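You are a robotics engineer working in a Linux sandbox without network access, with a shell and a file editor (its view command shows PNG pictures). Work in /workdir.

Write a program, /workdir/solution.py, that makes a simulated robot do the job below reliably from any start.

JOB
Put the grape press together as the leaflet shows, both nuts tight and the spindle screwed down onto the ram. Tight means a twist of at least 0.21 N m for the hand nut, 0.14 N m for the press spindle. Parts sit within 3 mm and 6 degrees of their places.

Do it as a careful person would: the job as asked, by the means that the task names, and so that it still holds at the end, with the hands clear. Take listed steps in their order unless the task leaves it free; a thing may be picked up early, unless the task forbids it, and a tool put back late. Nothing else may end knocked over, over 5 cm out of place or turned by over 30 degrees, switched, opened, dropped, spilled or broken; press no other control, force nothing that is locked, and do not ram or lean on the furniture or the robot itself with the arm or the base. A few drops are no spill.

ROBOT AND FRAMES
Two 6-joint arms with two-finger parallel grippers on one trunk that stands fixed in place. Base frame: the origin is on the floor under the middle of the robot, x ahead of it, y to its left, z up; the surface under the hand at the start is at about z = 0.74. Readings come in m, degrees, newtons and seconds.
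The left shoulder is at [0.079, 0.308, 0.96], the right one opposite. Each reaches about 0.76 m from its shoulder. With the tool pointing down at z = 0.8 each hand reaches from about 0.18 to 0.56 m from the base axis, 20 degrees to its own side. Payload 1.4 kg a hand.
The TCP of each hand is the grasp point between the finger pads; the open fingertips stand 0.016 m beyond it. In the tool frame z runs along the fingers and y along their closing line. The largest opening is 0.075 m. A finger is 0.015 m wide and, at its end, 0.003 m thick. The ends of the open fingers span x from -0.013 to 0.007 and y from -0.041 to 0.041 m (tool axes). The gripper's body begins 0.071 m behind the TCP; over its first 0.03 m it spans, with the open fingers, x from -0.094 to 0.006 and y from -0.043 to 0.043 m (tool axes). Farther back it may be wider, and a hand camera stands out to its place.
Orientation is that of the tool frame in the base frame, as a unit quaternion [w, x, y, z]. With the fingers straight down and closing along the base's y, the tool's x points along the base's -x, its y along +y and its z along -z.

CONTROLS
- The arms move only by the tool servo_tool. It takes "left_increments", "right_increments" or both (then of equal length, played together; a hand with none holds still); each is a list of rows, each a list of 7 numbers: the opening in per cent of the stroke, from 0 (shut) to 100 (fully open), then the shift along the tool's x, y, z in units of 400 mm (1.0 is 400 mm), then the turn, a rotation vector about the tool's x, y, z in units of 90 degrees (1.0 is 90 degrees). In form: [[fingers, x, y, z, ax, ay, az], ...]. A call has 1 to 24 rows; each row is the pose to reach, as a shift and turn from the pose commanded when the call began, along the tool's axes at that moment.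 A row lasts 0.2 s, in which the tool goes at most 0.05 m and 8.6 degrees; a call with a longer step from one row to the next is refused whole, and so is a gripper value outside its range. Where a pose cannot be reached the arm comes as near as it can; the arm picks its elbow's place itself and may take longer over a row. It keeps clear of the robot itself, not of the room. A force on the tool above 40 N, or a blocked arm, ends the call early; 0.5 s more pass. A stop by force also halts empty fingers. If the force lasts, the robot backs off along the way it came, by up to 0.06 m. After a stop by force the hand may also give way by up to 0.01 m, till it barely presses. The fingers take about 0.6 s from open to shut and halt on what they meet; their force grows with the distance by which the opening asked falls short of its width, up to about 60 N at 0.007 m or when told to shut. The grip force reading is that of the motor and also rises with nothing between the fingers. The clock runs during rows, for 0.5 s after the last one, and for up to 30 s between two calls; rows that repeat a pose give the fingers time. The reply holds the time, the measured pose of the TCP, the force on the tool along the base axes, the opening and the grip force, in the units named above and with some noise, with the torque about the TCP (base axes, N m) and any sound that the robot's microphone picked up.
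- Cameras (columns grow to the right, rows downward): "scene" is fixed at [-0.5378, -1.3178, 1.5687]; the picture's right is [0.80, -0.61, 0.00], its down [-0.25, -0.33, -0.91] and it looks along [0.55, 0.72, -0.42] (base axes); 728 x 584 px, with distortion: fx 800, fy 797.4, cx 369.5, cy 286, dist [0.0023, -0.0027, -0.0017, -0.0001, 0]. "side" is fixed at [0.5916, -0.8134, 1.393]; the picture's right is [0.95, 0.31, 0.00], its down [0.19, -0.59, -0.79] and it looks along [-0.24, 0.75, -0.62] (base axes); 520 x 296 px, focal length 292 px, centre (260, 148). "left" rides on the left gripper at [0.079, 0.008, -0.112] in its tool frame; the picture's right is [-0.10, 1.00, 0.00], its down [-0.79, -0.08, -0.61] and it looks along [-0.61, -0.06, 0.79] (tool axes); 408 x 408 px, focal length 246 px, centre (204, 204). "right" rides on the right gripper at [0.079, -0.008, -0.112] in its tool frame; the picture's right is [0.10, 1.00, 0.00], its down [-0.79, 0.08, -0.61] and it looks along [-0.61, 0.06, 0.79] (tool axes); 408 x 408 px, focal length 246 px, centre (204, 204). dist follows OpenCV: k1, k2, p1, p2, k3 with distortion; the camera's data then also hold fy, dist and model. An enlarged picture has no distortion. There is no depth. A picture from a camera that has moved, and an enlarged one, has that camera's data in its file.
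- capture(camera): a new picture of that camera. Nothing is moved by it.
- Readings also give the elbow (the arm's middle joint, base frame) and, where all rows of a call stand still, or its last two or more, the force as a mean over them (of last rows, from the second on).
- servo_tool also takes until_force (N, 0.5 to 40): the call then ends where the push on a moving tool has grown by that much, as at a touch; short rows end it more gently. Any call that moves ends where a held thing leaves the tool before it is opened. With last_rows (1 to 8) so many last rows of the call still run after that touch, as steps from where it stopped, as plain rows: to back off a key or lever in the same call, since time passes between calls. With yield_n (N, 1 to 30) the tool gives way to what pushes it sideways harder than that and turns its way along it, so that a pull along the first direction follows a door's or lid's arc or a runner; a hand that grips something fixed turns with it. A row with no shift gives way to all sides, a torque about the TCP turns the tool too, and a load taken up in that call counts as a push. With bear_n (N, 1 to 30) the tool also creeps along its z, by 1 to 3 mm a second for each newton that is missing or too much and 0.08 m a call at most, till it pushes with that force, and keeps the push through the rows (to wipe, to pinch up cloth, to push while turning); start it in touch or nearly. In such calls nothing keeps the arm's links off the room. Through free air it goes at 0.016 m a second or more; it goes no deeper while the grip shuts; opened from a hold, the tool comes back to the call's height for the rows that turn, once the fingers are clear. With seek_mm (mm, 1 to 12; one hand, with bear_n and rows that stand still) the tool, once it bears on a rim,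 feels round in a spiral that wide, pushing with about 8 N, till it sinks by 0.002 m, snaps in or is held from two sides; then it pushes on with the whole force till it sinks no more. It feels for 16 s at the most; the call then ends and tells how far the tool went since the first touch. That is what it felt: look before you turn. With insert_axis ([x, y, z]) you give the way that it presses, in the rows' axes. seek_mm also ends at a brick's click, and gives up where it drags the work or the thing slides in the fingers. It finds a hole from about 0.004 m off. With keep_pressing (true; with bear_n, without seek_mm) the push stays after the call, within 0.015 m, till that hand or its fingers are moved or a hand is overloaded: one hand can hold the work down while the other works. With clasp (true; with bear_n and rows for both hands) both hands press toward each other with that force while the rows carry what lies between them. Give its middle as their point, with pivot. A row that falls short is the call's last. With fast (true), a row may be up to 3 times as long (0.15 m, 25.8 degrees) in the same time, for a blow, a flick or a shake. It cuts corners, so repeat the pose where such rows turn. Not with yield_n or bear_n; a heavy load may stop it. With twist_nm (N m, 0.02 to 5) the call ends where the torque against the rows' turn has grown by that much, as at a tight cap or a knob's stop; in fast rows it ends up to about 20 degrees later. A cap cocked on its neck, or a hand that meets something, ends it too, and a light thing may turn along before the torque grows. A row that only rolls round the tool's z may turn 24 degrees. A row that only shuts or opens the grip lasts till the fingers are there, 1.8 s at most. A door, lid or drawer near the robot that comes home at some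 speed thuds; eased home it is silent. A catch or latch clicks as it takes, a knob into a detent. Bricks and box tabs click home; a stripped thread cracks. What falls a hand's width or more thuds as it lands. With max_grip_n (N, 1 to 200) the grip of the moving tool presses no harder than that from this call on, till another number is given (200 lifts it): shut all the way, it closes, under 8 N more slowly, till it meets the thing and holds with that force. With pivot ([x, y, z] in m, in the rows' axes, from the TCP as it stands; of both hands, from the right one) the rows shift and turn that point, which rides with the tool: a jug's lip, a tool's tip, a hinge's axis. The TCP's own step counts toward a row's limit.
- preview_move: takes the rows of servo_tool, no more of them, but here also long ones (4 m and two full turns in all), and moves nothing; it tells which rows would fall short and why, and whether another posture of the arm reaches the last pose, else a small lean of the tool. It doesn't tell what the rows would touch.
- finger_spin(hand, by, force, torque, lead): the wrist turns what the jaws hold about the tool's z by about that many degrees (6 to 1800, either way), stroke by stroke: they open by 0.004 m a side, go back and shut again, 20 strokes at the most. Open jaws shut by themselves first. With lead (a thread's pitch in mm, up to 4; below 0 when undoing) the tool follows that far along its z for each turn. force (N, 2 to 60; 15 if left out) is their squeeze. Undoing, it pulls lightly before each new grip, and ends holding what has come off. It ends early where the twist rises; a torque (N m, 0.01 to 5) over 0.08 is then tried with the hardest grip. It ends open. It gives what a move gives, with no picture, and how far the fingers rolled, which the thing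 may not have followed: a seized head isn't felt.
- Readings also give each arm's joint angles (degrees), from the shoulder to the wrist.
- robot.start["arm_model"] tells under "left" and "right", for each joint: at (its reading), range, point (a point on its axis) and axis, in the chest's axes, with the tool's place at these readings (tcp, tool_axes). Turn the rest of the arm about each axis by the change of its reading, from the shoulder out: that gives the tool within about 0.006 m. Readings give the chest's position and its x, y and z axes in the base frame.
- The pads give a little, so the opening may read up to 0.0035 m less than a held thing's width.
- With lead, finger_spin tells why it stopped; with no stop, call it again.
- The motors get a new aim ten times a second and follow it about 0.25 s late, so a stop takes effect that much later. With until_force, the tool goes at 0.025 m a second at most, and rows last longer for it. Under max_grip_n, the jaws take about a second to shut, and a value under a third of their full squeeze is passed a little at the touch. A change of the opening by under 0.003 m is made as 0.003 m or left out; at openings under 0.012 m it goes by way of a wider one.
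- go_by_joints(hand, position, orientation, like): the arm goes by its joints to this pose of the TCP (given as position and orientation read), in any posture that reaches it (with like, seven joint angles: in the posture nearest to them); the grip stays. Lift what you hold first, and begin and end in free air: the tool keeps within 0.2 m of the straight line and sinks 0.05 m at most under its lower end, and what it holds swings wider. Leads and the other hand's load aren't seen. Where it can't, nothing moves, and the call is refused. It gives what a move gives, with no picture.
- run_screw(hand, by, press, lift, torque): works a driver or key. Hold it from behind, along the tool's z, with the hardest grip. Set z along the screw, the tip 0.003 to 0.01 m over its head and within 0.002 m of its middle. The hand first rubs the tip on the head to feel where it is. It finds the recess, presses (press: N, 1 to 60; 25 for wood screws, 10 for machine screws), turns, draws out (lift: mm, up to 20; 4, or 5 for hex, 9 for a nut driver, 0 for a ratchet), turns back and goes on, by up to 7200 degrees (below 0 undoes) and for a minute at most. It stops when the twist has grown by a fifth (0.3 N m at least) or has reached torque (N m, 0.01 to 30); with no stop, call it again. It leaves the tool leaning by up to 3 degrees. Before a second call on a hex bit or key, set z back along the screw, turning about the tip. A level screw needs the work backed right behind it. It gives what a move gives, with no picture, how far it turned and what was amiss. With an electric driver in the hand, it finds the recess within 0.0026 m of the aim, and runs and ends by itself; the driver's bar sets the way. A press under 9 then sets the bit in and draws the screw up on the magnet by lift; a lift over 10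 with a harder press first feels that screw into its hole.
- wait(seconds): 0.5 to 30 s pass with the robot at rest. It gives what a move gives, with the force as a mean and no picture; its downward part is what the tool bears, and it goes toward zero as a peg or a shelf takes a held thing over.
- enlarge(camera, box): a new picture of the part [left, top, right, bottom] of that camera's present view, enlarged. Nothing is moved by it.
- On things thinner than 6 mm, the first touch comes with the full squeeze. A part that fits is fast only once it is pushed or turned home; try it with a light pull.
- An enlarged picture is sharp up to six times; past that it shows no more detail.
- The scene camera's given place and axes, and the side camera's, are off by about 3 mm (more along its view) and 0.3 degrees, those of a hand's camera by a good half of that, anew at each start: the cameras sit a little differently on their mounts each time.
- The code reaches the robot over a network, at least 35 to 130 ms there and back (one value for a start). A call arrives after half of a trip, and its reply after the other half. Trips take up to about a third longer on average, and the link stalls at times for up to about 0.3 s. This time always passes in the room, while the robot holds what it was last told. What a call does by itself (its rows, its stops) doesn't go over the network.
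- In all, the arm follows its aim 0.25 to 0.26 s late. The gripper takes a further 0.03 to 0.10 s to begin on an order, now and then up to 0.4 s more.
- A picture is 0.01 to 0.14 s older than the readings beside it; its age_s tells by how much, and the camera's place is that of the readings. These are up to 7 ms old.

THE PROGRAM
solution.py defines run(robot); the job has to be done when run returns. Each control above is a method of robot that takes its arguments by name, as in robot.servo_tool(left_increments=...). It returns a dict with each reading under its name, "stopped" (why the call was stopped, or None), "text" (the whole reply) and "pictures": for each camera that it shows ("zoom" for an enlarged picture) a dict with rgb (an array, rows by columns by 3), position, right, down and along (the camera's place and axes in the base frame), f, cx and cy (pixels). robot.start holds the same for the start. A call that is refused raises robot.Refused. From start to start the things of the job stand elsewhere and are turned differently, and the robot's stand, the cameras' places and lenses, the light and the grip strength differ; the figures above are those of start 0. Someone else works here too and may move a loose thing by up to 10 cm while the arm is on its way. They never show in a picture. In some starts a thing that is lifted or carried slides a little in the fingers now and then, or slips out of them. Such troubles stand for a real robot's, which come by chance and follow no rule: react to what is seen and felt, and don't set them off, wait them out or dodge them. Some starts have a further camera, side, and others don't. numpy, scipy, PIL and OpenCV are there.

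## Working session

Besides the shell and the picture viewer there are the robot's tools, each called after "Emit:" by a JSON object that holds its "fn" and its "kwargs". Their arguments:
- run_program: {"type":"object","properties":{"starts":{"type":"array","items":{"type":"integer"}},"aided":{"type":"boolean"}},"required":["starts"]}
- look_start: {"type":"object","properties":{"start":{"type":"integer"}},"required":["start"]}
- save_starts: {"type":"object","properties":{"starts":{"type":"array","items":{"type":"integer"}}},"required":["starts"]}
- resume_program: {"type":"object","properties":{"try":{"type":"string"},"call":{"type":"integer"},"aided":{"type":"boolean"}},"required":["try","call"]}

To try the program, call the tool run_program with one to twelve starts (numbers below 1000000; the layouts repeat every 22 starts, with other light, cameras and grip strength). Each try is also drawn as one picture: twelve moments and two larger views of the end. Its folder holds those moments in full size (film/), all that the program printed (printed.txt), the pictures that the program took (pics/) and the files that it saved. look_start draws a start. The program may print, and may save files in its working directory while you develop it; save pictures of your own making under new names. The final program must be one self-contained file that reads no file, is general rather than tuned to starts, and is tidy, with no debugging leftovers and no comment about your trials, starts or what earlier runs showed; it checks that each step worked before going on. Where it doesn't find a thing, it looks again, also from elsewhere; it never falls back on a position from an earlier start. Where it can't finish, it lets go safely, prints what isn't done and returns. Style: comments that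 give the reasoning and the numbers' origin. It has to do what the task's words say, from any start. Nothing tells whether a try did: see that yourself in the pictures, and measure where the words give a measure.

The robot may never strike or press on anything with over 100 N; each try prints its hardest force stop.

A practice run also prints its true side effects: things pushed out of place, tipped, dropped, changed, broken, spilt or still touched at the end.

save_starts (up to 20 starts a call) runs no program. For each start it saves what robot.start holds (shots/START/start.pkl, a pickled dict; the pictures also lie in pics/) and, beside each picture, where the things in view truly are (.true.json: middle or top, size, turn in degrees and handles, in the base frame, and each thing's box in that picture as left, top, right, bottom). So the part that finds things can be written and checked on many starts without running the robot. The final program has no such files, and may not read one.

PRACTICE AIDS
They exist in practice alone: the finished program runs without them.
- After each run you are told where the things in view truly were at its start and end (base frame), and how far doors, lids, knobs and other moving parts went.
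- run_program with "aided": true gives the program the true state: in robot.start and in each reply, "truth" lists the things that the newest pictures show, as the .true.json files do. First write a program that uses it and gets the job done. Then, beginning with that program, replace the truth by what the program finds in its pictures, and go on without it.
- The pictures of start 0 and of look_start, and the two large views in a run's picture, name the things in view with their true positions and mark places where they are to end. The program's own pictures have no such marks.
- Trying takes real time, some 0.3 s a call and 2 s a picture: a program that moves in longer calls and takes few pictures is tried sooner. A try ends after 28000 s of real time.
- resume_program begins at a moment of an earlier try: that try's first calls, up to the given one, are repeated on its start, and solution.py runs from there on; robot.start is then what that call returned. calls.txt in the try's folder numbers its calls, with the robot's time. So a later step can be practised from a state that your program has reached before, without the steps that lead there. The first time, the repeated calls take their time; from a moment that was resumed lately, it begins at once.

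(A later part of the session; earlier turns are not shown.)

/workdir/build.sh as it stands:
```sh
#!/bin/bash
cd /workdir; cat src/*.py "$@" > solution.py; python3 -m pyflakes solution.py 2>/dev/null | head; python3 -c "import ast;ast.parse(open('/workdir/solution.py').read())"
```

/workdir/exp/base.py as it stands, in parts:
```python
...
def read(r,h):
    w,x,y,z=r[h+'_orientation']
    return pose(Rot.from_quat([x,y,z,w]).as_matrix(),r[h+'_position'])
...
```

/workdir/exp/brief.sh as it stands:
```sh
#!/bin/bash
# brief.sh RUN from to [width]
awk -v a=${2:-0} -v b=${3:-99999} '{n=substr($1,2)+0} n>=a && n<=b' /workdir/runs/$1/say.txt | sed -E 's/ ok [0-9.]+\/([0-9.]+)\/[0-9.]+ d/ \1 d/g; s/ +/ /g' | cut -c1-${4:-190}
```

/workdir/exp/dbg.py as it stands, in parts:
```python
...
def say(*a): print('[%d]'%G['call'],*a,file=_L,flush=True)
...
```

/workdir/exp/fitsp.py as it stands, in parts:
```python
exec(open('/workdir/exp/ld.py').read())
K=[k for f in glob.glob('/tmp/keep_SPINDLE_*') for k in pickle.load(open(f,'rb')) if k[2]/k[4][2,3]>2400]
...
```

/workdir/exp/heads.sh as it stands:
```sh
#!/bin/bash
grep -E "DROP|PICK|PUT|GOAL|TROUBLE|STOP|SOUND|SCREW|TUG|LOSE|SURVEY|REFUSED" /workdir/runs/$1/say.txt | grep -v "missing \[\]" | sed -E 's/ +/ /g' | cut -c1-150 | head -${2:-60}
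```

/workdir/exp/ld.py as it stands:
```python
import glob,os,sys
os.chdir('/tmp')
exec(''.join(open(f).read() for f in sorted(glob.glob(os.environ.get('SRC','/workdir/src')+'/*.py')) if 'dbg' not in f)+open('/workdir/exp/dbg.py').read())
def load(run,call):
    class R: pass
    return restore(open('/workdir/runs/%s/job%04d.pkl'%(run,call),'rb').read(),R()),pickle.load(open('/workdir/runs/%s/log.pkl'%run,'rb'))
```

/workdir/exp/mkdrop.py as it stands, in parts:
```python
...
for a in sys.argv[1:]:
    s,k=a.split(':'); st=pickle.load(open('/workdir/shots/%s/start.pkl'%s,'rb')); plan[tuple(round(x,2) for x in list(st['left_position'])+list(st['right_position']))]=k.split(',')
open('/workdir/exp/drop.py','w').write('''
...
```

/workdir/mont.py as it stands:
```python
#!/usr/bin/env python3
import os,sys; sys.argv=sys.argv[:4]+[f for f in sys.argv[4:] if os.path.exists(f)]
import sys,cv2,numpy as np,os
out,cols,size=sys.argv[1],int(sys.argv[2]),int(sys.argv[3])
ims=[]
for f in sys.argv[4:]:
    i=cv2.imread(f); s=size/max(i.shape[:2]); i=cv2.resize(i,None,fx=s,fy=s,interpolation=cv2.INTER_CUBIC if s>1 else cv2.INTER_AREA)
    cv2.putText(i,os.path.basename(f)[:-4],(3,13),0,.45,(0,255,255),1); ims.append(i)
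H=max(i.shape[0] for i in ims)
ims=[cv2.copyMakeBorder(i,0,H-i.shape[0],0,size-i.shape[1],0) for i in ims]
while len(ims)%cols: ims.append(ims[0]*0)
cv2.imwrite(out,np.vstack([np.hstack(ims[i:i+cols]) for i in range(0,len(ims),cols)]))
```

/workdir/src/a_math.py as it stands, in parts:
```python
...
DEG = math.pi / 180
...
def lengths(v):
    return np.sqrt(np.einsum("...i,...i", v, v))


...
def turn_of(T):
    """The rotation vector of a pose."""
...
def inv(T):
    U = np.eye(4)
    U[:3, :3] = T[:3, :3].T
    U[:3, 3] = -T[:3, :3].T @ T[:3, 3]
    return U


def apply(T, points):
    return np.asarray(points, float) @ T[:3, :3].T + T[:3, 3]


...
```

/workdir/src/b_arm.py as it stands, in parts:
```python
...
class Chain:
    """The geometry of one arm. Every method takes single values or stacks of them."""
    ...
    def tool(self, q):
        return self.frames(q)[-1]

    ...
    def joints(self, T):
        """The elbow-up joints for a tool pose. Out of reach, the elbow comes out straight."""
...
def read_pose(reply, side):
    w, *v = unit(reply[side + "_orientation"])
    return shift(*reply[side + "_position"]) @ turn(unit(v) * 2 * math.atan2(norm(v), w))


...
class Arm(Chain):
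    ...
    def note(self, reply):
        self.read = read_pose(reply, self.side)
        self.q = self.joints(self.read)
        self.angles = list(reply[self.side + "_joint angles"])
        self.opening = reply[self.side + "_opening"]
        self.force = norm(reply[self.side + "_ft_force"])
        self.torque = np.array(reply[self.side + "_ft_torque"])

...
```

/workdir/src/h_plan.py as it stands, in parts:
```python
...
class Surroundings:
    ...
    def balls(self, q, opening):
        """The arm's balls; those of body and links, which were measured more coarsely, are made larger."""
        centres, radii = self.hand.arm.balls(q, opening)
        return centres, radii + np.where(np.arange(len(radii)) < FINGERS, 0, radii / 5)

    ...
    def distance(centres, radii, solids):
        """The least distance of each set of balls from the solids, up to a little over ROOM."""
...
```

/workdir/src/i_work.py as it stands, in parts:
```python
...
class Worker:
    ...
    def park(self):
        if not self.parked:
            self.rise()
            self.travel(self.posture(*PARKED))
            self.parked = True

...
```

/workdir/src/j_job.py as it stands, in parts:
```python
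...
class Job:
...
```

```bash
cd /workdir && export OMP_NUM_THREADS=1 OPENBLAS_NUM_THREADS=1; cat > exp/calls.py <<'E'
# calls.py RUN side from to
import sys; a=sys.argv[1:]
exec(open('/workdir/exp/ld.py').read())
L=pickle.load(open('/workdir/runs/%s/log.pkl'%a[0],'rb')); side=a[1]; ch=Chain(side,[0,0,.96])
calls=[l.split() for l in open('/workdir/runs/%s/calls.txt'%a[0])]
ref=[int(l[1:l.index(']')]) for l in open('/workdir/runs/%s/say.txt'%a[0]) if 'REFUSED' in l]
nums=[n for n in range(1,len(L)+len(ref)+1) if n not in ref]
for i,(n,k,r) in zip(nums,L):
    if int(a[2])<=i<=int(a[3]) and side+'_position' in r:
        print(i,n[:5],np.array(r[side+'_position'])*1000,np.array(r[side+'_ft_force']),ch.joints(read_pose(r,side))/DEG,'%.1f'%(r[side+'_opening']*1000),' '.join(l for l in r['text'].splitlines() if ':' not in l or len(l)>70)[:int(a[4]) if len(a)>4 else 110])
E
python3 exp/calls.py 028_start15 left 402 436 200; exp/brief.sh 028_start15 346 404 150 | grep -E "PUT|held|study" | cut -c1-150 | tail -12
```

```text
402 servo [244.9 272.8 863.1] [-0.3 -0.8 -0.5] [ -8.1 -12.4 142.1  40.7  -0.6  -3.3] 7.9 
404 servo [244.9 272.8 863.1] [-0.1 -0.4 -0.9] [ -8.1 -12.4 142.1  40.7  -0.6  -3.3] 7.9 
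406 servo [244.6 272.8 863.1] [ 0.4  0.4 -0.1] [ -8.2 -12.5 142.2  40.7  -0.6  -3.3] 7.9 
408 servo [244.6 272.9 863.1] [-0.2  0.1 -0.6] [ -8.1 -12.5 142.2  40.7  -0.6  -3.3] 7.9 
409 go_by [245.6 274.2 841.7] [-3.5 -2.5 21.9] [ -7.8  -9.1 145.1  34.6  -0.7  -3. ] 7.9 chest axes: [[1.0, 0.0, 0.0003], [0.0, 1.0, 0.0002], [-0.0003, -0.0002, 1.0]]
410 go_by [245.4 274.  842.5] [ 0.  -0.4  6.5] [ -7.9  -9.4 145.1  34.7  -0.7  -3.1] 7.9 chest axes: [[1.0, 0.0, 0.0001], [0.0, 1.0, 0.0001], [-0.0001, -0.0001, 1.0]]
411 go_by [245.6 273.9 842.7] [0.2 0.  0.1] [ -7.8  -9.4 145.1  34.8  -0.6  -3. ] 7.9 
412 go_by [246.6 273.8 842.7] [ 0.8 -0.4  2.1] [ -8.1  -9.5 145.1  34.5  -1.   -3.3] 7.9 
415 go_by [247.4 275.2 841.9] [-3.  -1.5 16.7] [ -7.2  -9.2 145.2  34.2  -0.3  -2.5] 7.9 chest axes: [[1.0, 0.0, 0.0002], [0.0, 1.0, 0.0002], [-0.0002, -0.0002, 1.0]]
416 go_by [247.6 276.5 840.7] [-5.9  0.1 21.2] [ -6.4  -7.3 143.9  35.1   0.3  -1.8] 7.9 chest axes: [[1.0, 0.0, 0.0003], [0.0, 1.0, 0.0002], [-0.0003, -0.0002, 1.0]]
417 go_by [248.8 276.8 842.6] [-2.9 -1.6 12.8] [ -6.3  -8.  144.   35.1   0.4  -1.6] 7.9 chest axes: [[1.0, 0.0, 0.0002], [0.0, 1.0, 0.0001], [-0.0002, -0.0001, 1.0]]
418 go_by [249.2 277.8 841.5] [-5.7 -1.1 21.3] [ -5.7  -6.8 143.4  35.5   0.9  -0.8] 7.9 chest axes: [[1.0, 0.0, 0.0003], [0.0, 1.0, 0.0002], [-0.0003, -0.0002, 1.0]]
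419 servo [249.8 277.6 842.4] [-2.6 -1.2 15.2] [ -5.4  -7.3 143.5  35.3   1.3  -0.8] 7.9 chest axes: [[1.0, 0.0, 0.0002], [0.0, 1.0, 0.0001], [-0.0002, -0.0001, 1.0]]
420 servo [251.3 275.9 902. ] [ 0.9  0.  -2.5] [ -7.4 -14.5 134.2  50.8  -1.   -2.9] 7.9 
421 go_by [251.9 274.7 903.3] [ 0.5 -0.2 -1.3] [ -7.5 -14.5 133.9  51.   -0.8  -2.9] 7.9 
422 go_by [251.7 274.6 919.5] [ 0.   0.8 -1.5] [ -7.6 -16.8 131.7  54.2  -0.7  -2.6] 7.9 
423 go_by [251.7 275.  919.5] [ 0.2  0.1 -2.2] [ -7.6 -16.8 131.7  54.2  -0.9  -2.7] 7.9 
424 servo [251.7 274.9 919.5] [ 1.1 -0.6 -1.7] [ -7.6 -16.8 131.7  54.2  -0.9  -2.7] 7.9 
425 servo [251.5 274.7 935.5] [-0.1 -0.1 -2.3] [ -7.7 -17.6 128.6  58.   -0.9  -2.7] 7.9 
426 servo [244.3 274.2 924. ] [-0.2  0.6 -0.2] [ -7.7 -17.  130.9  57.   -0.5  -2.9] 7.9 
429 servo [245.5 273.6 925.5] [ 0.7  0.4 -0.8] [ -7.8 -17.6 130.9  56.7  -0.3  -2.5] 7.9 
432 servo [243.7 272.2 871. ] [-0.5  1.1 -0.7] [ -8.1 -13.6 141.1  42.9  -0.3  -3.1] 7.9 left hand out of reach, approached as far as the arm can: row 9 (row 9: the arm would meet the robot's body; short by 0.008 m and 0.0 degrees)
434 servo [243.7 272.2 871. ] [-0.9  0.1 -0.4] [ -8.1 -13.6 141.1  42.9  -0.3  -3.1] 7.9 
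436 servo [243.6 272.2 870.9] [-0.6  0.1  0. ] [ -8.1 -13.7 141.1  42.9  -0.3  -3.1] 7.9 left hand out of reach, approached as far as the arm can: row 1 (row 1: the arm would meet the robot's body; short by 0.012 m and 0.0 degrees)
[349] study half 0.95 d1.7, z:half 0.97 d0.2 tilt0
[352] study half 0.96 d0.3, z:half 0.97 d0.1 tilt0
[361] study half 0.97 d5.1, z:half 0.97 d0.2 tilt1
[361] held (0.3 0.6 1.2|0.4 -0.1 -5.7) open 7.9 tilt 11
[361] PUT left basket half pan [266.8 334.1 752.6] t=461
[366] study pan 0.93 d3.3, half 0.95 d0.1, z:pan 0.94 d0.2, z:half 0.97 d0.1 miss(10.4 -3.3 95.2|-0.1 0.4 0.9) err[-0.4 0.5 -0.5] t0
[369] study pan 0.95 d0.4, half 0.95 d0.0, z:pan 0.94 d0.1, z:half 0.95 d0.0 miss(11.6 -1.7 94.0|-0.5 -0.3 0.4) err[-0.9 0.5 -0.4] t0
[372] study pan 0.90 d0.6, half 0.96 d0.0, z:pan 0.90 d0.4, z:half 0.96 d0.0 miss(11.5 0.5 28.8|-0.2 -0.0 -0.0) err[-1.4 0.1 -0.6] t0
[381] study pan 0.93 d0.7, half 0.96 d0.0, z:pan 0.93 d0.1, z:half 0.96 d0.0 miss(13.0 0.1 94.1|-0.3 -0.2 -0.0) err[-0.8 0.4 -0.3] t0
[396] study pan 0.93 d0.4, half 0.97 d0.0, z:pan 0.89 d0.2, z:half 0.96 d0.0 miss(12.4 0.3 32.4|0.1 0.1 0.1) err[-1.1 0.4 -1.1] t0
```

```bash
cd /workdir && ls runs/028_start15/film | head -30 | tr '\n' ' '; python3 - <<'E'
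import cv2,glob
f=sorted(glob.glob('/workdir/runs/028_start15/film/*'))
import numpy as np
ims=[cv2.imread(x) for x in f if x.endswith(('png','jpg'))]
print([i.shape for i in ims][:3])
E
python3 mont.py mine/m.png 2 728 $(ls runs/028_start15/film/* | sed -n '10,11p')
```

```text
00_0s.png 01_32s.png 02_74s.png 03_97s.png 04_127s.png 05_164s.png 06_222s.png 07_276s.png 08_349s.png 09_431s.png 10_562s.png 11_661s.png [(400, 640, 3), (400, 640, 3), (400, 640, 3)]
```

View /workdir/mine/m.png

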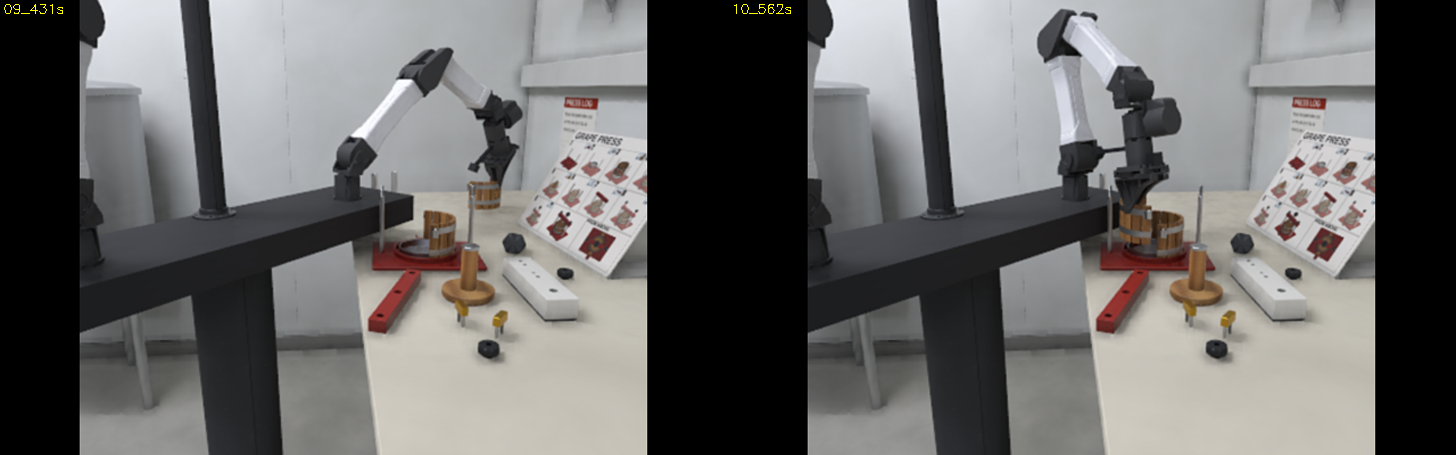

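```bash
cd /workdir && cat > exp/selfmap.py <<'E'
def _run(robot):
    job=Job(robot); w=job.world; rng=np.random.default_rng(1); out=[]
    job.workers[w.hands[1]].park()
    hand=w.hands[0]; arm=hand.arm
    while len(out)<700:
        q=rng.uniform([-75,-45,90,-40,-45,-110],[110,45,170,86,45,110])*DEG
        if len(out)%2: q[5]*=0.35
        T=arm.tool(q)
        if not(0.745<T[2,3]<1.05 and -0.35<(180*DEG-q[1:4].sum())<1.2): continue
        c,r=arm.balls(q,0.03)
        d=(w.trunk[0].distance(apply(inv(w.trunk[1]),c))-r)[:-11].min(); e=(lengths(c[:-11]-arm.base-[0,0,0.03])-r[:-11]).min()
        if d<-0.012 or (d>0.04 and e>0.12): continue
        D=inv(arm.command)@T
        r=robot.preview_move(left_increments=[[40,*(D[:3,3]/0.4).tolist(),*(turn_of(D)/(90*DEG)).tolist()]])
        out.append((q,r['text']))
    pickle.dump(out,open('self.pkl','wb')); print(out[0][1][:300])
E
./build.sh exp/dbg.py exp/selfmap.py; exp/heads.sh 028_start17 60 | sed -n '10,48p' | grep -v -E "GOAL"
```

```text
[227] PICK left basket half at [484.8 452.8 782. ] cost 0.9 t=276
[242] PUT left basket half pan [401.4 138.9 752.7] t=291
[288] PICK left staple at [ 211.3 -116.8 758.8] cost 0.1 t=331
[291] LOSE spindle [266. -97.8 758.3]
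[291] LOSE staple [ 211.3 -117. 758.8]
[292] TROUBLE the staple isn't seen where it should be
[303] PICK left staple at [603.5 -48.5 758.5] cost 0.4 t=394
[317] PUT left staple pan [480.2 141.3 808.4] t=410
[325] TROUBLE the left arm doesn't reach
[328] PUT left staple parts holder [512.6 -66.9 757.5] t=420
[364] PICK left staple at [512.5 -66. 776.3] cost 0.9 t=446
[379] PUT left staple pan [477.3 150.5 808.4] t=463
[383] TROUBLE the left arm doesn't reach
[385] PUT left staple pan [477.1 150.4 808.4] t=471
[412] PICK left staple at [482.3 148.7 827.3] cost 0.6 t=490
[426] PUT left staple pan [476. 150.1 808.4] t=502
[560] TROUBLE the staple doesn't go down into its place
[563] PUT left staple None [325. 460. 740.] t=602
[580] PICK left staple at [324.4 459.6 757.8] cost 1.6 t=616
[591] PUT left staple pan [475.5 149. 808.4] t=626
[710] TROUBLE the staple doesn't go down into its place
[713] PUT left staple pan [475.7 149.9 808.4] t=716
[842] TROUBLE the staple doesn't go down into its place
[845] PUT left staple pan [479.2 148.9 808.5] t=824
[969] PICK left staple at [ 212.4 -118.4 759.3] cost 0.0 t=911
[972] LOSE spindle [ 264.1 -100. 756. ]
[972] LOSE staple [ 212.3 -118.1 759.3]
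[973] TROUBLE the staple isn't seen where it should be
[982] PICK left staple at [ 214.6 -112.9 753.7] cost 0.4 t=970
[985] LOSE staple [ 214.3 -114. 754. ]
```

Emit:
{"fn": "run_program", "kwargs": {"starts": [15], "aided": true}}

```text
start 15: the program ran to its end; ended at 64 s after 701 calls; force stops 0; side effects: none; picture: runs/029_start15/film.png
truly, at the start (base frame, m): press pan middle [0.257, 0.35, 0.825], turned -140.0 degrees; strainer dish middle [0.092, 0.502, 0.748], turned 132.0 degrees; basket half middle [0.26, 0.639, 0.782], turned -77.0 degrees; basket half middle [0.171, 0.814, 0.782], turned 0.0 degrees; brass staple middle [0.494, 0.108, 0.759], turned -39.0 degrees; spacer tube middle [-0.079, 0.566, 0.812], turned -21.0 degrees; brass staple middle [0.559, 0.114, 0.759], turned -87.0 degrees; spacer tube middle [-0.053, 0.631, 0.812], turned -21.0 degrees; press ram middle [0.445, 0.217, 0.79], turned 138.0 degrees; crossbar middle [0.364, 0.107, 0.751], turned -69.0 degrees; hand nut middle [0.574, 0.05, 0.749], turned -38.0 degrees; hand nut middle [0.552, 0.422, 0.749], turned -125.0 degrees; press spindle middle [0.404, 0.527, 0.757], turned 96.0 degrees; press parts holder middle [0.541, 0.301, 0.76], turned -45.0 degrees; press leaflet middle [0.525, 0.68, 0.873], turned -41.0 degrees
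truly, at the end (base frame, m): press pan middle [0.257, 0.35, 0.825], turned -140.0 degrees; strainer dish middle [0.092, 0.502, 0.748], turned 132.0 degrees; basket half middle [0.26, 0.639, 0.782], turned -77.0 degrees; basket half middle [0.171, 0.814, 0.782], turned 0.0 degrees; brass staple middle [0.494, 0.108, 0.759], turned -39.0 degrees; spacer tube middle [-0.079, 0.566, 0.812], turned -21.0 degrees; brass staple middle [0.559, 0.114, 0.759], turned -87.0 degrees; spacer tube middle [-0.053, 0.631, 0.812], turned -21.0 degrees; press ram middle [0.445, 0.217, 0.79], turned 138.0 degrees; crossbar middle [0.364, 0.107, 0.751], turned -69.0 degrees; hand nut middle [0.574, 0.05, 0.749], turned -38.0 degrees; hand nut middle [0.552, 0.422, 0.749], turned -125.0 degrees; press spindle middle [0.404, 0.527, 0.757], turned 96.0 degrees; press parts holder middle [0.541, 0.301, 0.76], turned -45.0 degrees; press leaflet middle [0.525, 0.68, 0.873], turned -41.0 degrees
every row is in reach
calls 701 real 75 cpu 2 sim 3
```

```bash
cd /workdir; wc -l src/*.py; cat build.sh; cat src/b_arm.py
```

```text
   123 src/a_math.py
   273 src/b_arm.py
   351 src/c_shapes.py
   315 src/d_vision.py
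   122 src/e_kinds.py
   120 src/f_belief.py
   483 src/g_world.py
   256 src/h_plan.py
   340 src/i_work.py
   217 src/j_job.py
  2600 total
#!/bin/bash
cd /workdir; cat src/*.py "$@" > solution.py; python3 -m pyflakes solution.py 2>/dev/null | head; python3 -c "import ast;ast.parse(open('/workdir/solution.py').read())"


# ---------------------------------------------------------------------------
# The arms. Link lengths and joint ranges are those of robot.start["arm_model"], put in one
# form for both sides: yaw, three pitches, wrist yaw and roll.
# ---------------------------------------------------------------------------
SHOULDER = np.array([0.06, 0.3, 0.0])       # the left yaw axis, from the chest
SHOULDER_OFFSET, UPPER_ARM, WRIST_LINK = 0.02, 0.264, 0.074
FOREARM = np.array([-0.06, 0.0, 0.245])
WRIST_TO_TCP = np.array([0.044, 0.0, 0.1663])
# The yaw is kept to the front, and the elbow (straight at 14 degrees) always a little bent.
LOWEST = np.array([-115, -86, 27, -86, -84, -116]) * DEG
HIGHEST = np.array([115, 116, 172, 86, 84, 116]) * DEG
# How far each joint's friction lets it stand from its command, as the readings show.
PLAY = np.array([0.2, 0.8, 0.5, 0.45, 0.45, 0.47]) * DEG
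STIR = 0.04 * DEG                                   # less than this, a joint isn't asked to move
STIFFNESS = np.array([80, 80, 80, 10, 10, 10])      # N m per radian, from how far a push bends the arm
FRICTION_FORCE = 20                                 # N; a reading above this is no longer the joints' friction
STROKE = 0.075
ROW_SHIFT, ROW_TURN, MOST_ROWS = 0.048, 8.4 * DEG, 24   # just within what servo_tool takes

# A finger's sections as the cameras show them, in mm in the tool frame: z, front x, back x, thickness.
FINGER = np.array([[16, 6, -5, 2.5], [0, 6.5, -14.5, 4.5], [-20, 8, -32.5, 9.5], [-52, 6, -60, 22]])


def spins(axis, angles):
    """A stack of poses, turned about base axis 0, 1 or 2."""
    i, j = (axis + 1) % 3, (axis + 2) % 3
    T = np.tile(np.eye(4), np.shape(angles) + (1, 1))
    T[..., i, i] = T[..., j, j] = np.cos(angles)
    T[..., j, i] = np.sin(angles)
    T[..., i, j] = -T[..., j, i]
    return T


def finger_balls():
    """Balls (x, y, z, radius) that fill the finger on the +y side of a shut gripper."""
    balls = []
    for z in (14.5, 10.5, 6, 0, -7, -15, -24, -35, -47):
        front, back, thick = (np.interp(-z, -FINGER[:, 0], FINGER[:, k]) for k in (1, 2, 3))
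        count = math.ceil((front - back - thick) / max(4.0, 0.7 * thick)) + 1
        balls += [(x, thick / 2, z, thick / 2) for x in np.linspace(front - thick / 2, back + thick / 2, count)]
    return np.array(balls + [(-68, 10, -52, 10), (-84, 10, -52, 10)]) * MM


def body_balls(sign):
    """Balls for the gripper's body, its roll motor, and the camera on its stalk."""
    balls = [(x, y, -76, 17) for x in (-8, -32, -56, -80) for y in (-40, -14, 14, 40)]
    balls += [(-44, 0, z, 35) for z in (-105, -135)]
    balls += [(x, 4 * sign, -123, 7) for x in range(0, 71, 14)] + [(86, 8 * sign, -121, 14)]
    return np.array(balls) * MM


FINGER_BALLS = finger_balls()
FINGERS = 2 * len(FINGER_BALLS)
LINK_BALLS = {1: np.array([(0, 0, z, 45) for z in (120, 180)] + [(0, 0, 264, 55)]) * MM,
              2: np.array([(-55, 0, 20, 52)] + [(-60, 0, z, 34) for z in (75, 115, 155, 195)] + [(-60, 0, 245, 45)]) * MM,
              3: np.array([(0, 0, 74, 40), (-45, 0, 70, 36)]) * MM}


class Chain:
    """The geometry of one arm. Every method takes single values or stacks of them."""

    def __init__(self, side, chest):
        self.sign = 1 if side == "left" else -1
        self.base = np.asarray(chest, float) + SHOULDER * [1, self.sign, 1]
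        self.body = body_balls(self.sign)

    def frames(self, q):
        """The frame of each joint, then that of the tool."""
        q = np.asarray(q)
        offsets = self.base, X * SHOULDER_OFFSET, Z * UPPER_ARM, FOREARM, Z * WRIST_LINK, 0 * Z
        frames, T = [], np.eye(4)
        for k, (axis, offset) in enumerate(zip((2, 1, 1, 1, 0, 2), offsets)):
            T = T @ shift(*offset) @ spins(axis, q[..., k])
            frames.append(T)
        return frames + [T @ shift(*WRIST_TO_TCP)]

    def tool(self, q):
        return self.frames(q)[-1]

    def jacobian(self, q):
        """How the TCP shifts and the tool turns (base axes) with each joint."""
        frames = self.frames(q)
        axes = [T[:3, axis] for T, axis in zip(frames, (2, 1, 1, 1, 0, 2))]
        return np.array([np.r_[np.cross(a, frames[-1][:3, 3] - T[:3, 3]), a] for a, T in zip(axes, frames)]).T

    def joints(self, T):
        """The elbow-up joints for a tool pose. Out of reach, the elbow comes out straight."""
        R = T[..., :3, :3]
        wrist = T[..., :3, 3] - R @ WRIST_TO_TCP - self.base
        yaw = np.arctan2(wrist[..., 1], wrist[..., 0])
        L = spins(2, -yaw)[..., :3, :3] @ R
        pitch = np.arctan2(L[..., 0, 2], L[..., 2, 2]) % math.tau
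        sideways = -np.arcsin(np.clip(L[..., 1, 2], -1, 1))
        roll = np.arctan2(L[..., 1, 0], L[..., 1, 1])
        out = np.hypot(wrist[..., 0], wrist[..., 1]) - SHOULDER_OFFSET - WRIST_LINK * np.sin(pitch)
        up = wrist[..., 2] - WRIST_LINK * np.cos(pitch)
        a, b = UPPER_ARM, norm(FOREARM)
        bend = np.arccos(np.clip((out ** 2 + up ** 2 - a * a - b * b) / (2 * a * b), -1, 1))
        shoulder = np.arctan2(out, up) - np.arctan2(b * np.sin(bend), a + b * np.cos(bend))
        elbow = bend + math.atan2(-FOREARM[0], FOREARM[2])
        return np.stack([yaw, shoulder, elbow, pitch - shoulder - elbow, sideways, roll], axis=-1)

    def balls(self, q, opening):
        """Centres and radii of balls that fill the arm: first the fingers, then the body, then the links."""
        frames = self.frames(q)
        finger = FINGER_BALLS + [0, opening / 2, 0, 0]
        groups = [(frames[-1], np.vstack([finger, finger * [1, -1, 1, 1], self.body]))]
        groups += [(frames[k], balls) for k, balls in LINK_BALLS.items()]
        centres = [balls[:, :3] @ np.swapaxes(T[..., :3, :3], -1, -2) + T[..., None, :3, 3] for T, balls in groups]
        return np.concatenate(centres, axis=-2), np.concatenate([balls[:, 3] for _, balls in groups])


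def slack(q):
    """How far the joint nearest to an end of its range is from it; below zero, the pose is out of reach."""
    return np.minimum(q - LOWEST, HIGHEST - q).min(axis=-1)


def read_pose(reply, side):
    w, *v = unit(reply[side + "_orientation"])
    return shift(*reply[side + "_position"]) @ turn(unit(v) * 2 * math.atan2(norm(v), w))


class Trouble(Exception):
    """A step didn't work out. The job takes stock and tries it again."""


class Arm(Chain):
    """Drives one arm to joint values as they are read, making up for the joints' friction and sag.

    A joint stays put while its command lies within a band round it, and trails at that band's end when
    it moves. The band's middle and half width (play) are learnt as the arm works.
    """

    def __init__(self, robot, side):
        super().__init__(side, robot.start["chest position"])
        self.robot, self.side = robot, side
        self.note(robot.start)
        self.command = self.read.copy()
        self.width = STROKE                  # the opening asked for
        self.weight, self.lever = 0.0, 0 * Z
        self.forget()

    def forget(self):
        self.band = np.c_[np.zeros(6), PLAY]
        self.band_doubt = np.tile(np.diag([0.3 * DEG, 0.2 * DEG]) ** 2, (6, 1, 1))

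    def note(self, reply):
        self.read = read_pose(reply, self.side)
        self.q = self.joints(self.read)
        self.angles = list(reply[self.side + "_joint angles"])
        self.opening = reply[self.side + "_opening"]
        self.force = norm(reply[self.side + "_ft_force"])
        self.torque = np.array(reply[self.side + "_ft_torque"])

    def arrived(self, reply, command, expected=()):
        """Takes in the reply to a move. True if it was stopped for an `expected` reason; other stops are Trouble."""
        self.note(reply)
        stopped = reply["stopped"]
        self.command = self.read.copy() if stopped else command     # as the robot has it
        if stopped and not any(reason in stopped for reason in expected):
            raise Trouble(f"the {self.side} arm was stopped: {stopped}")
        return bool(stopped)

    def send(self, poses, widths=None, **options):
        """Commands the poses, a row each. With twist_nm: True if a knob stood fast, so that the twist grew or the pads slipped."""
        plan = list(zip(poses, widths or [self.width] * len(poses)))
        for first in range(0, len(plan), MOST_ROWS):
            part = plan[first:first + MOST_ROWS]
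            steps = [(inv(self.command) @ T, width) for T, width in part]
            rows = [[100 * width / STROKE, *(D[:3, 3] / 0.4), *(turn_of(D) / (90 * DEG))] for D, width in steps]
            reply = self.robot.servo_tool(**{self.side + "_increments": np.array(rows).tolist()}, **options)
            command, self.width = part[-1]
            if self.arrived(reply, command, ("torque grew", "left the tool") if "twist_nm" in options else ()):
                return True
        return False

    def rows_through(self, commands, pace=1.0):
        """Poses through the joint commands, as few as rows of `pace` times the full length allow."""
        poses, q = [self.command], self.joints(self.command)
        for goal in commands:
            for count in itertools.count(1):
                more = list(self.tool(np.linspace(q, goal, count + 1)[1:]))
                steps = np.array([gap(A, B) for A, B in zip(poses[-1:] + more, more)])
                if max(lengths(steps[:, :3]).max() / ROW_SHIFT, lengths(steps[:, 3:]).max() / ROW_TURN) <= pace:
                    break
            poses, q = poses + more, goal
        return poses[1:]

    def carry(self, mass, point=(0, 0, 0)):
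        """Tells the arm what it bears from now on, and where in the tool frame."""
        self.weight, self.lever = 9.81 * mass, np.array(point)
        self.band_doubt[1:4, 0, 0] += (0.2 * DEG) ** 2

    def sag(self, q):
        """How far the command has to lie from each joint for it to be in the middle of its band."""
        lift = np.r_[Z, np.cross(self.tool(q)[:3, :3] @ self.lever, Z)] * self.weight
        return self.band[:, 0] + lift @ self.jacobian(q) / STIFFNESS

    def lead(self, path):
        """Commands for a joint path, each at the end of the band toward which its joint moves."""
        play = self.band[:, 1]
        ahead = np.clip(self.joints(self.command) - self.q - self.sag(self.q), -play, play)
        commands, last = [], self.q
        for q in path:
            moving = np.abs(q - last) > STIR
            ahead = np.where(moving, play * np.sign(q - last), ahead)
            if not commands:
                commands.append(last + self.sag(last) + ahead)      # takes up the play, so all joints start together
            last = np.where(moving, q, last)
            commands.append(last + self.sag(last) + ahead)
        return commands

    def follow(self, path, pace=1.0, **options):
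        """Moves along a joint path."""
        far = min(1.0, norm(path[-1] - self.q) / (60 * DEG))
        self.band_doubt += far * np.diag([0.2 * DEG, 0.08 * DEG]) ** 2
        poses = self.rows_through(self.lead(path), pace)
        return self.send(poses + poses[-1:], **options)

    def jump(self, command):
        """A short step by joints: it is truer than rows are, and doesn't build on the last command."""
        T = self.tool(command)
        half = turn_of(T) / 2
        quaternion = [math.cos(norm(half)), *(unit(half) * math.sin(norm(half))).tolist()]
        try:
            reply = self.robot.go_by_joints(hand=self.side, position=T[:3, 3].tolist(), orientation=quaternion,
                                            like=self.angles)
        except self.robot.Refused:
            self.send(self.rows_through([command]))
        else:
            self.arrived(reply, T)

    def step(self, q):
        """One jump toward joint values. How far each joint gets tells where its band ends."""
        before, command = self.q, self.lead([q])[-1]
        self.jump(command)
        way = np.sign(q - before) * (np.abs(q - before) > STIR)
        # A joint that didn't stir has its band's end a little farther still.
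        stuck = (self.q - before) * way < 0.75 * STIR
        surprise = command - self.q - self.sag(self.q) - way * (self.band[:, 1] - 2 * STIR * stuck)
        for k in np.flatnonzero(way):
            h, P = np.array([1, way[k]]), self.band_doubt[k] + np.diag([0.05 * DEG, 0.01 * DEG]) ** 2
            gain = P @ h / (h @ P @ h + (0.13 * DEG) ** 2)
            self.band[k] += gain * surprise[k]
            self.band_doubt[k] = P - np.outer(gain, h @ P)
        self.band[:, 1] = np.clip(self.band[:, 1], 0.3 * PLAY, 3 * PLAY)

    def settle(self, q, within, tip=(0, 0, 0)):
        """Corrects in free air until `tip` (tool frame) is read that near its place, sideways.

        Height counts half as much, and a turn by a lever of 0.04 m.
        """
        goal, sizes = self.tool(q) @ shift(*tip), []
        for _ in range(6):
            error = gap(self.read @ shift(*tip), goal)
            sizes.append(max(norm(error[:2]), abs(error[2]) / 2, 0.04 * norm(error[3:])))
            # A joint that breaks loose may overshoot once; an arm that is held up stays far off.
            stuck = len(sizes) > 2 and min(sizes[-3:]) > max(4 * MM, within, 0.7 * sizes[-3])
            if stuck or self.force > FRICTION_FORCE:
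                self.forget()
                raise Trouble(f"something holds the {self.side} arm up")
            if sizes[-1] < within:
                break
            self.step(q)

    def relax(self):
        """Puts the command in the middle of the friction band, so that the arm pushes on nothing."""
        self.jump(self.q + self.sag(self.q))

    def fingers(self, width, **options):
        self.send([self.command], [min(width, STROKE)], **options)
```

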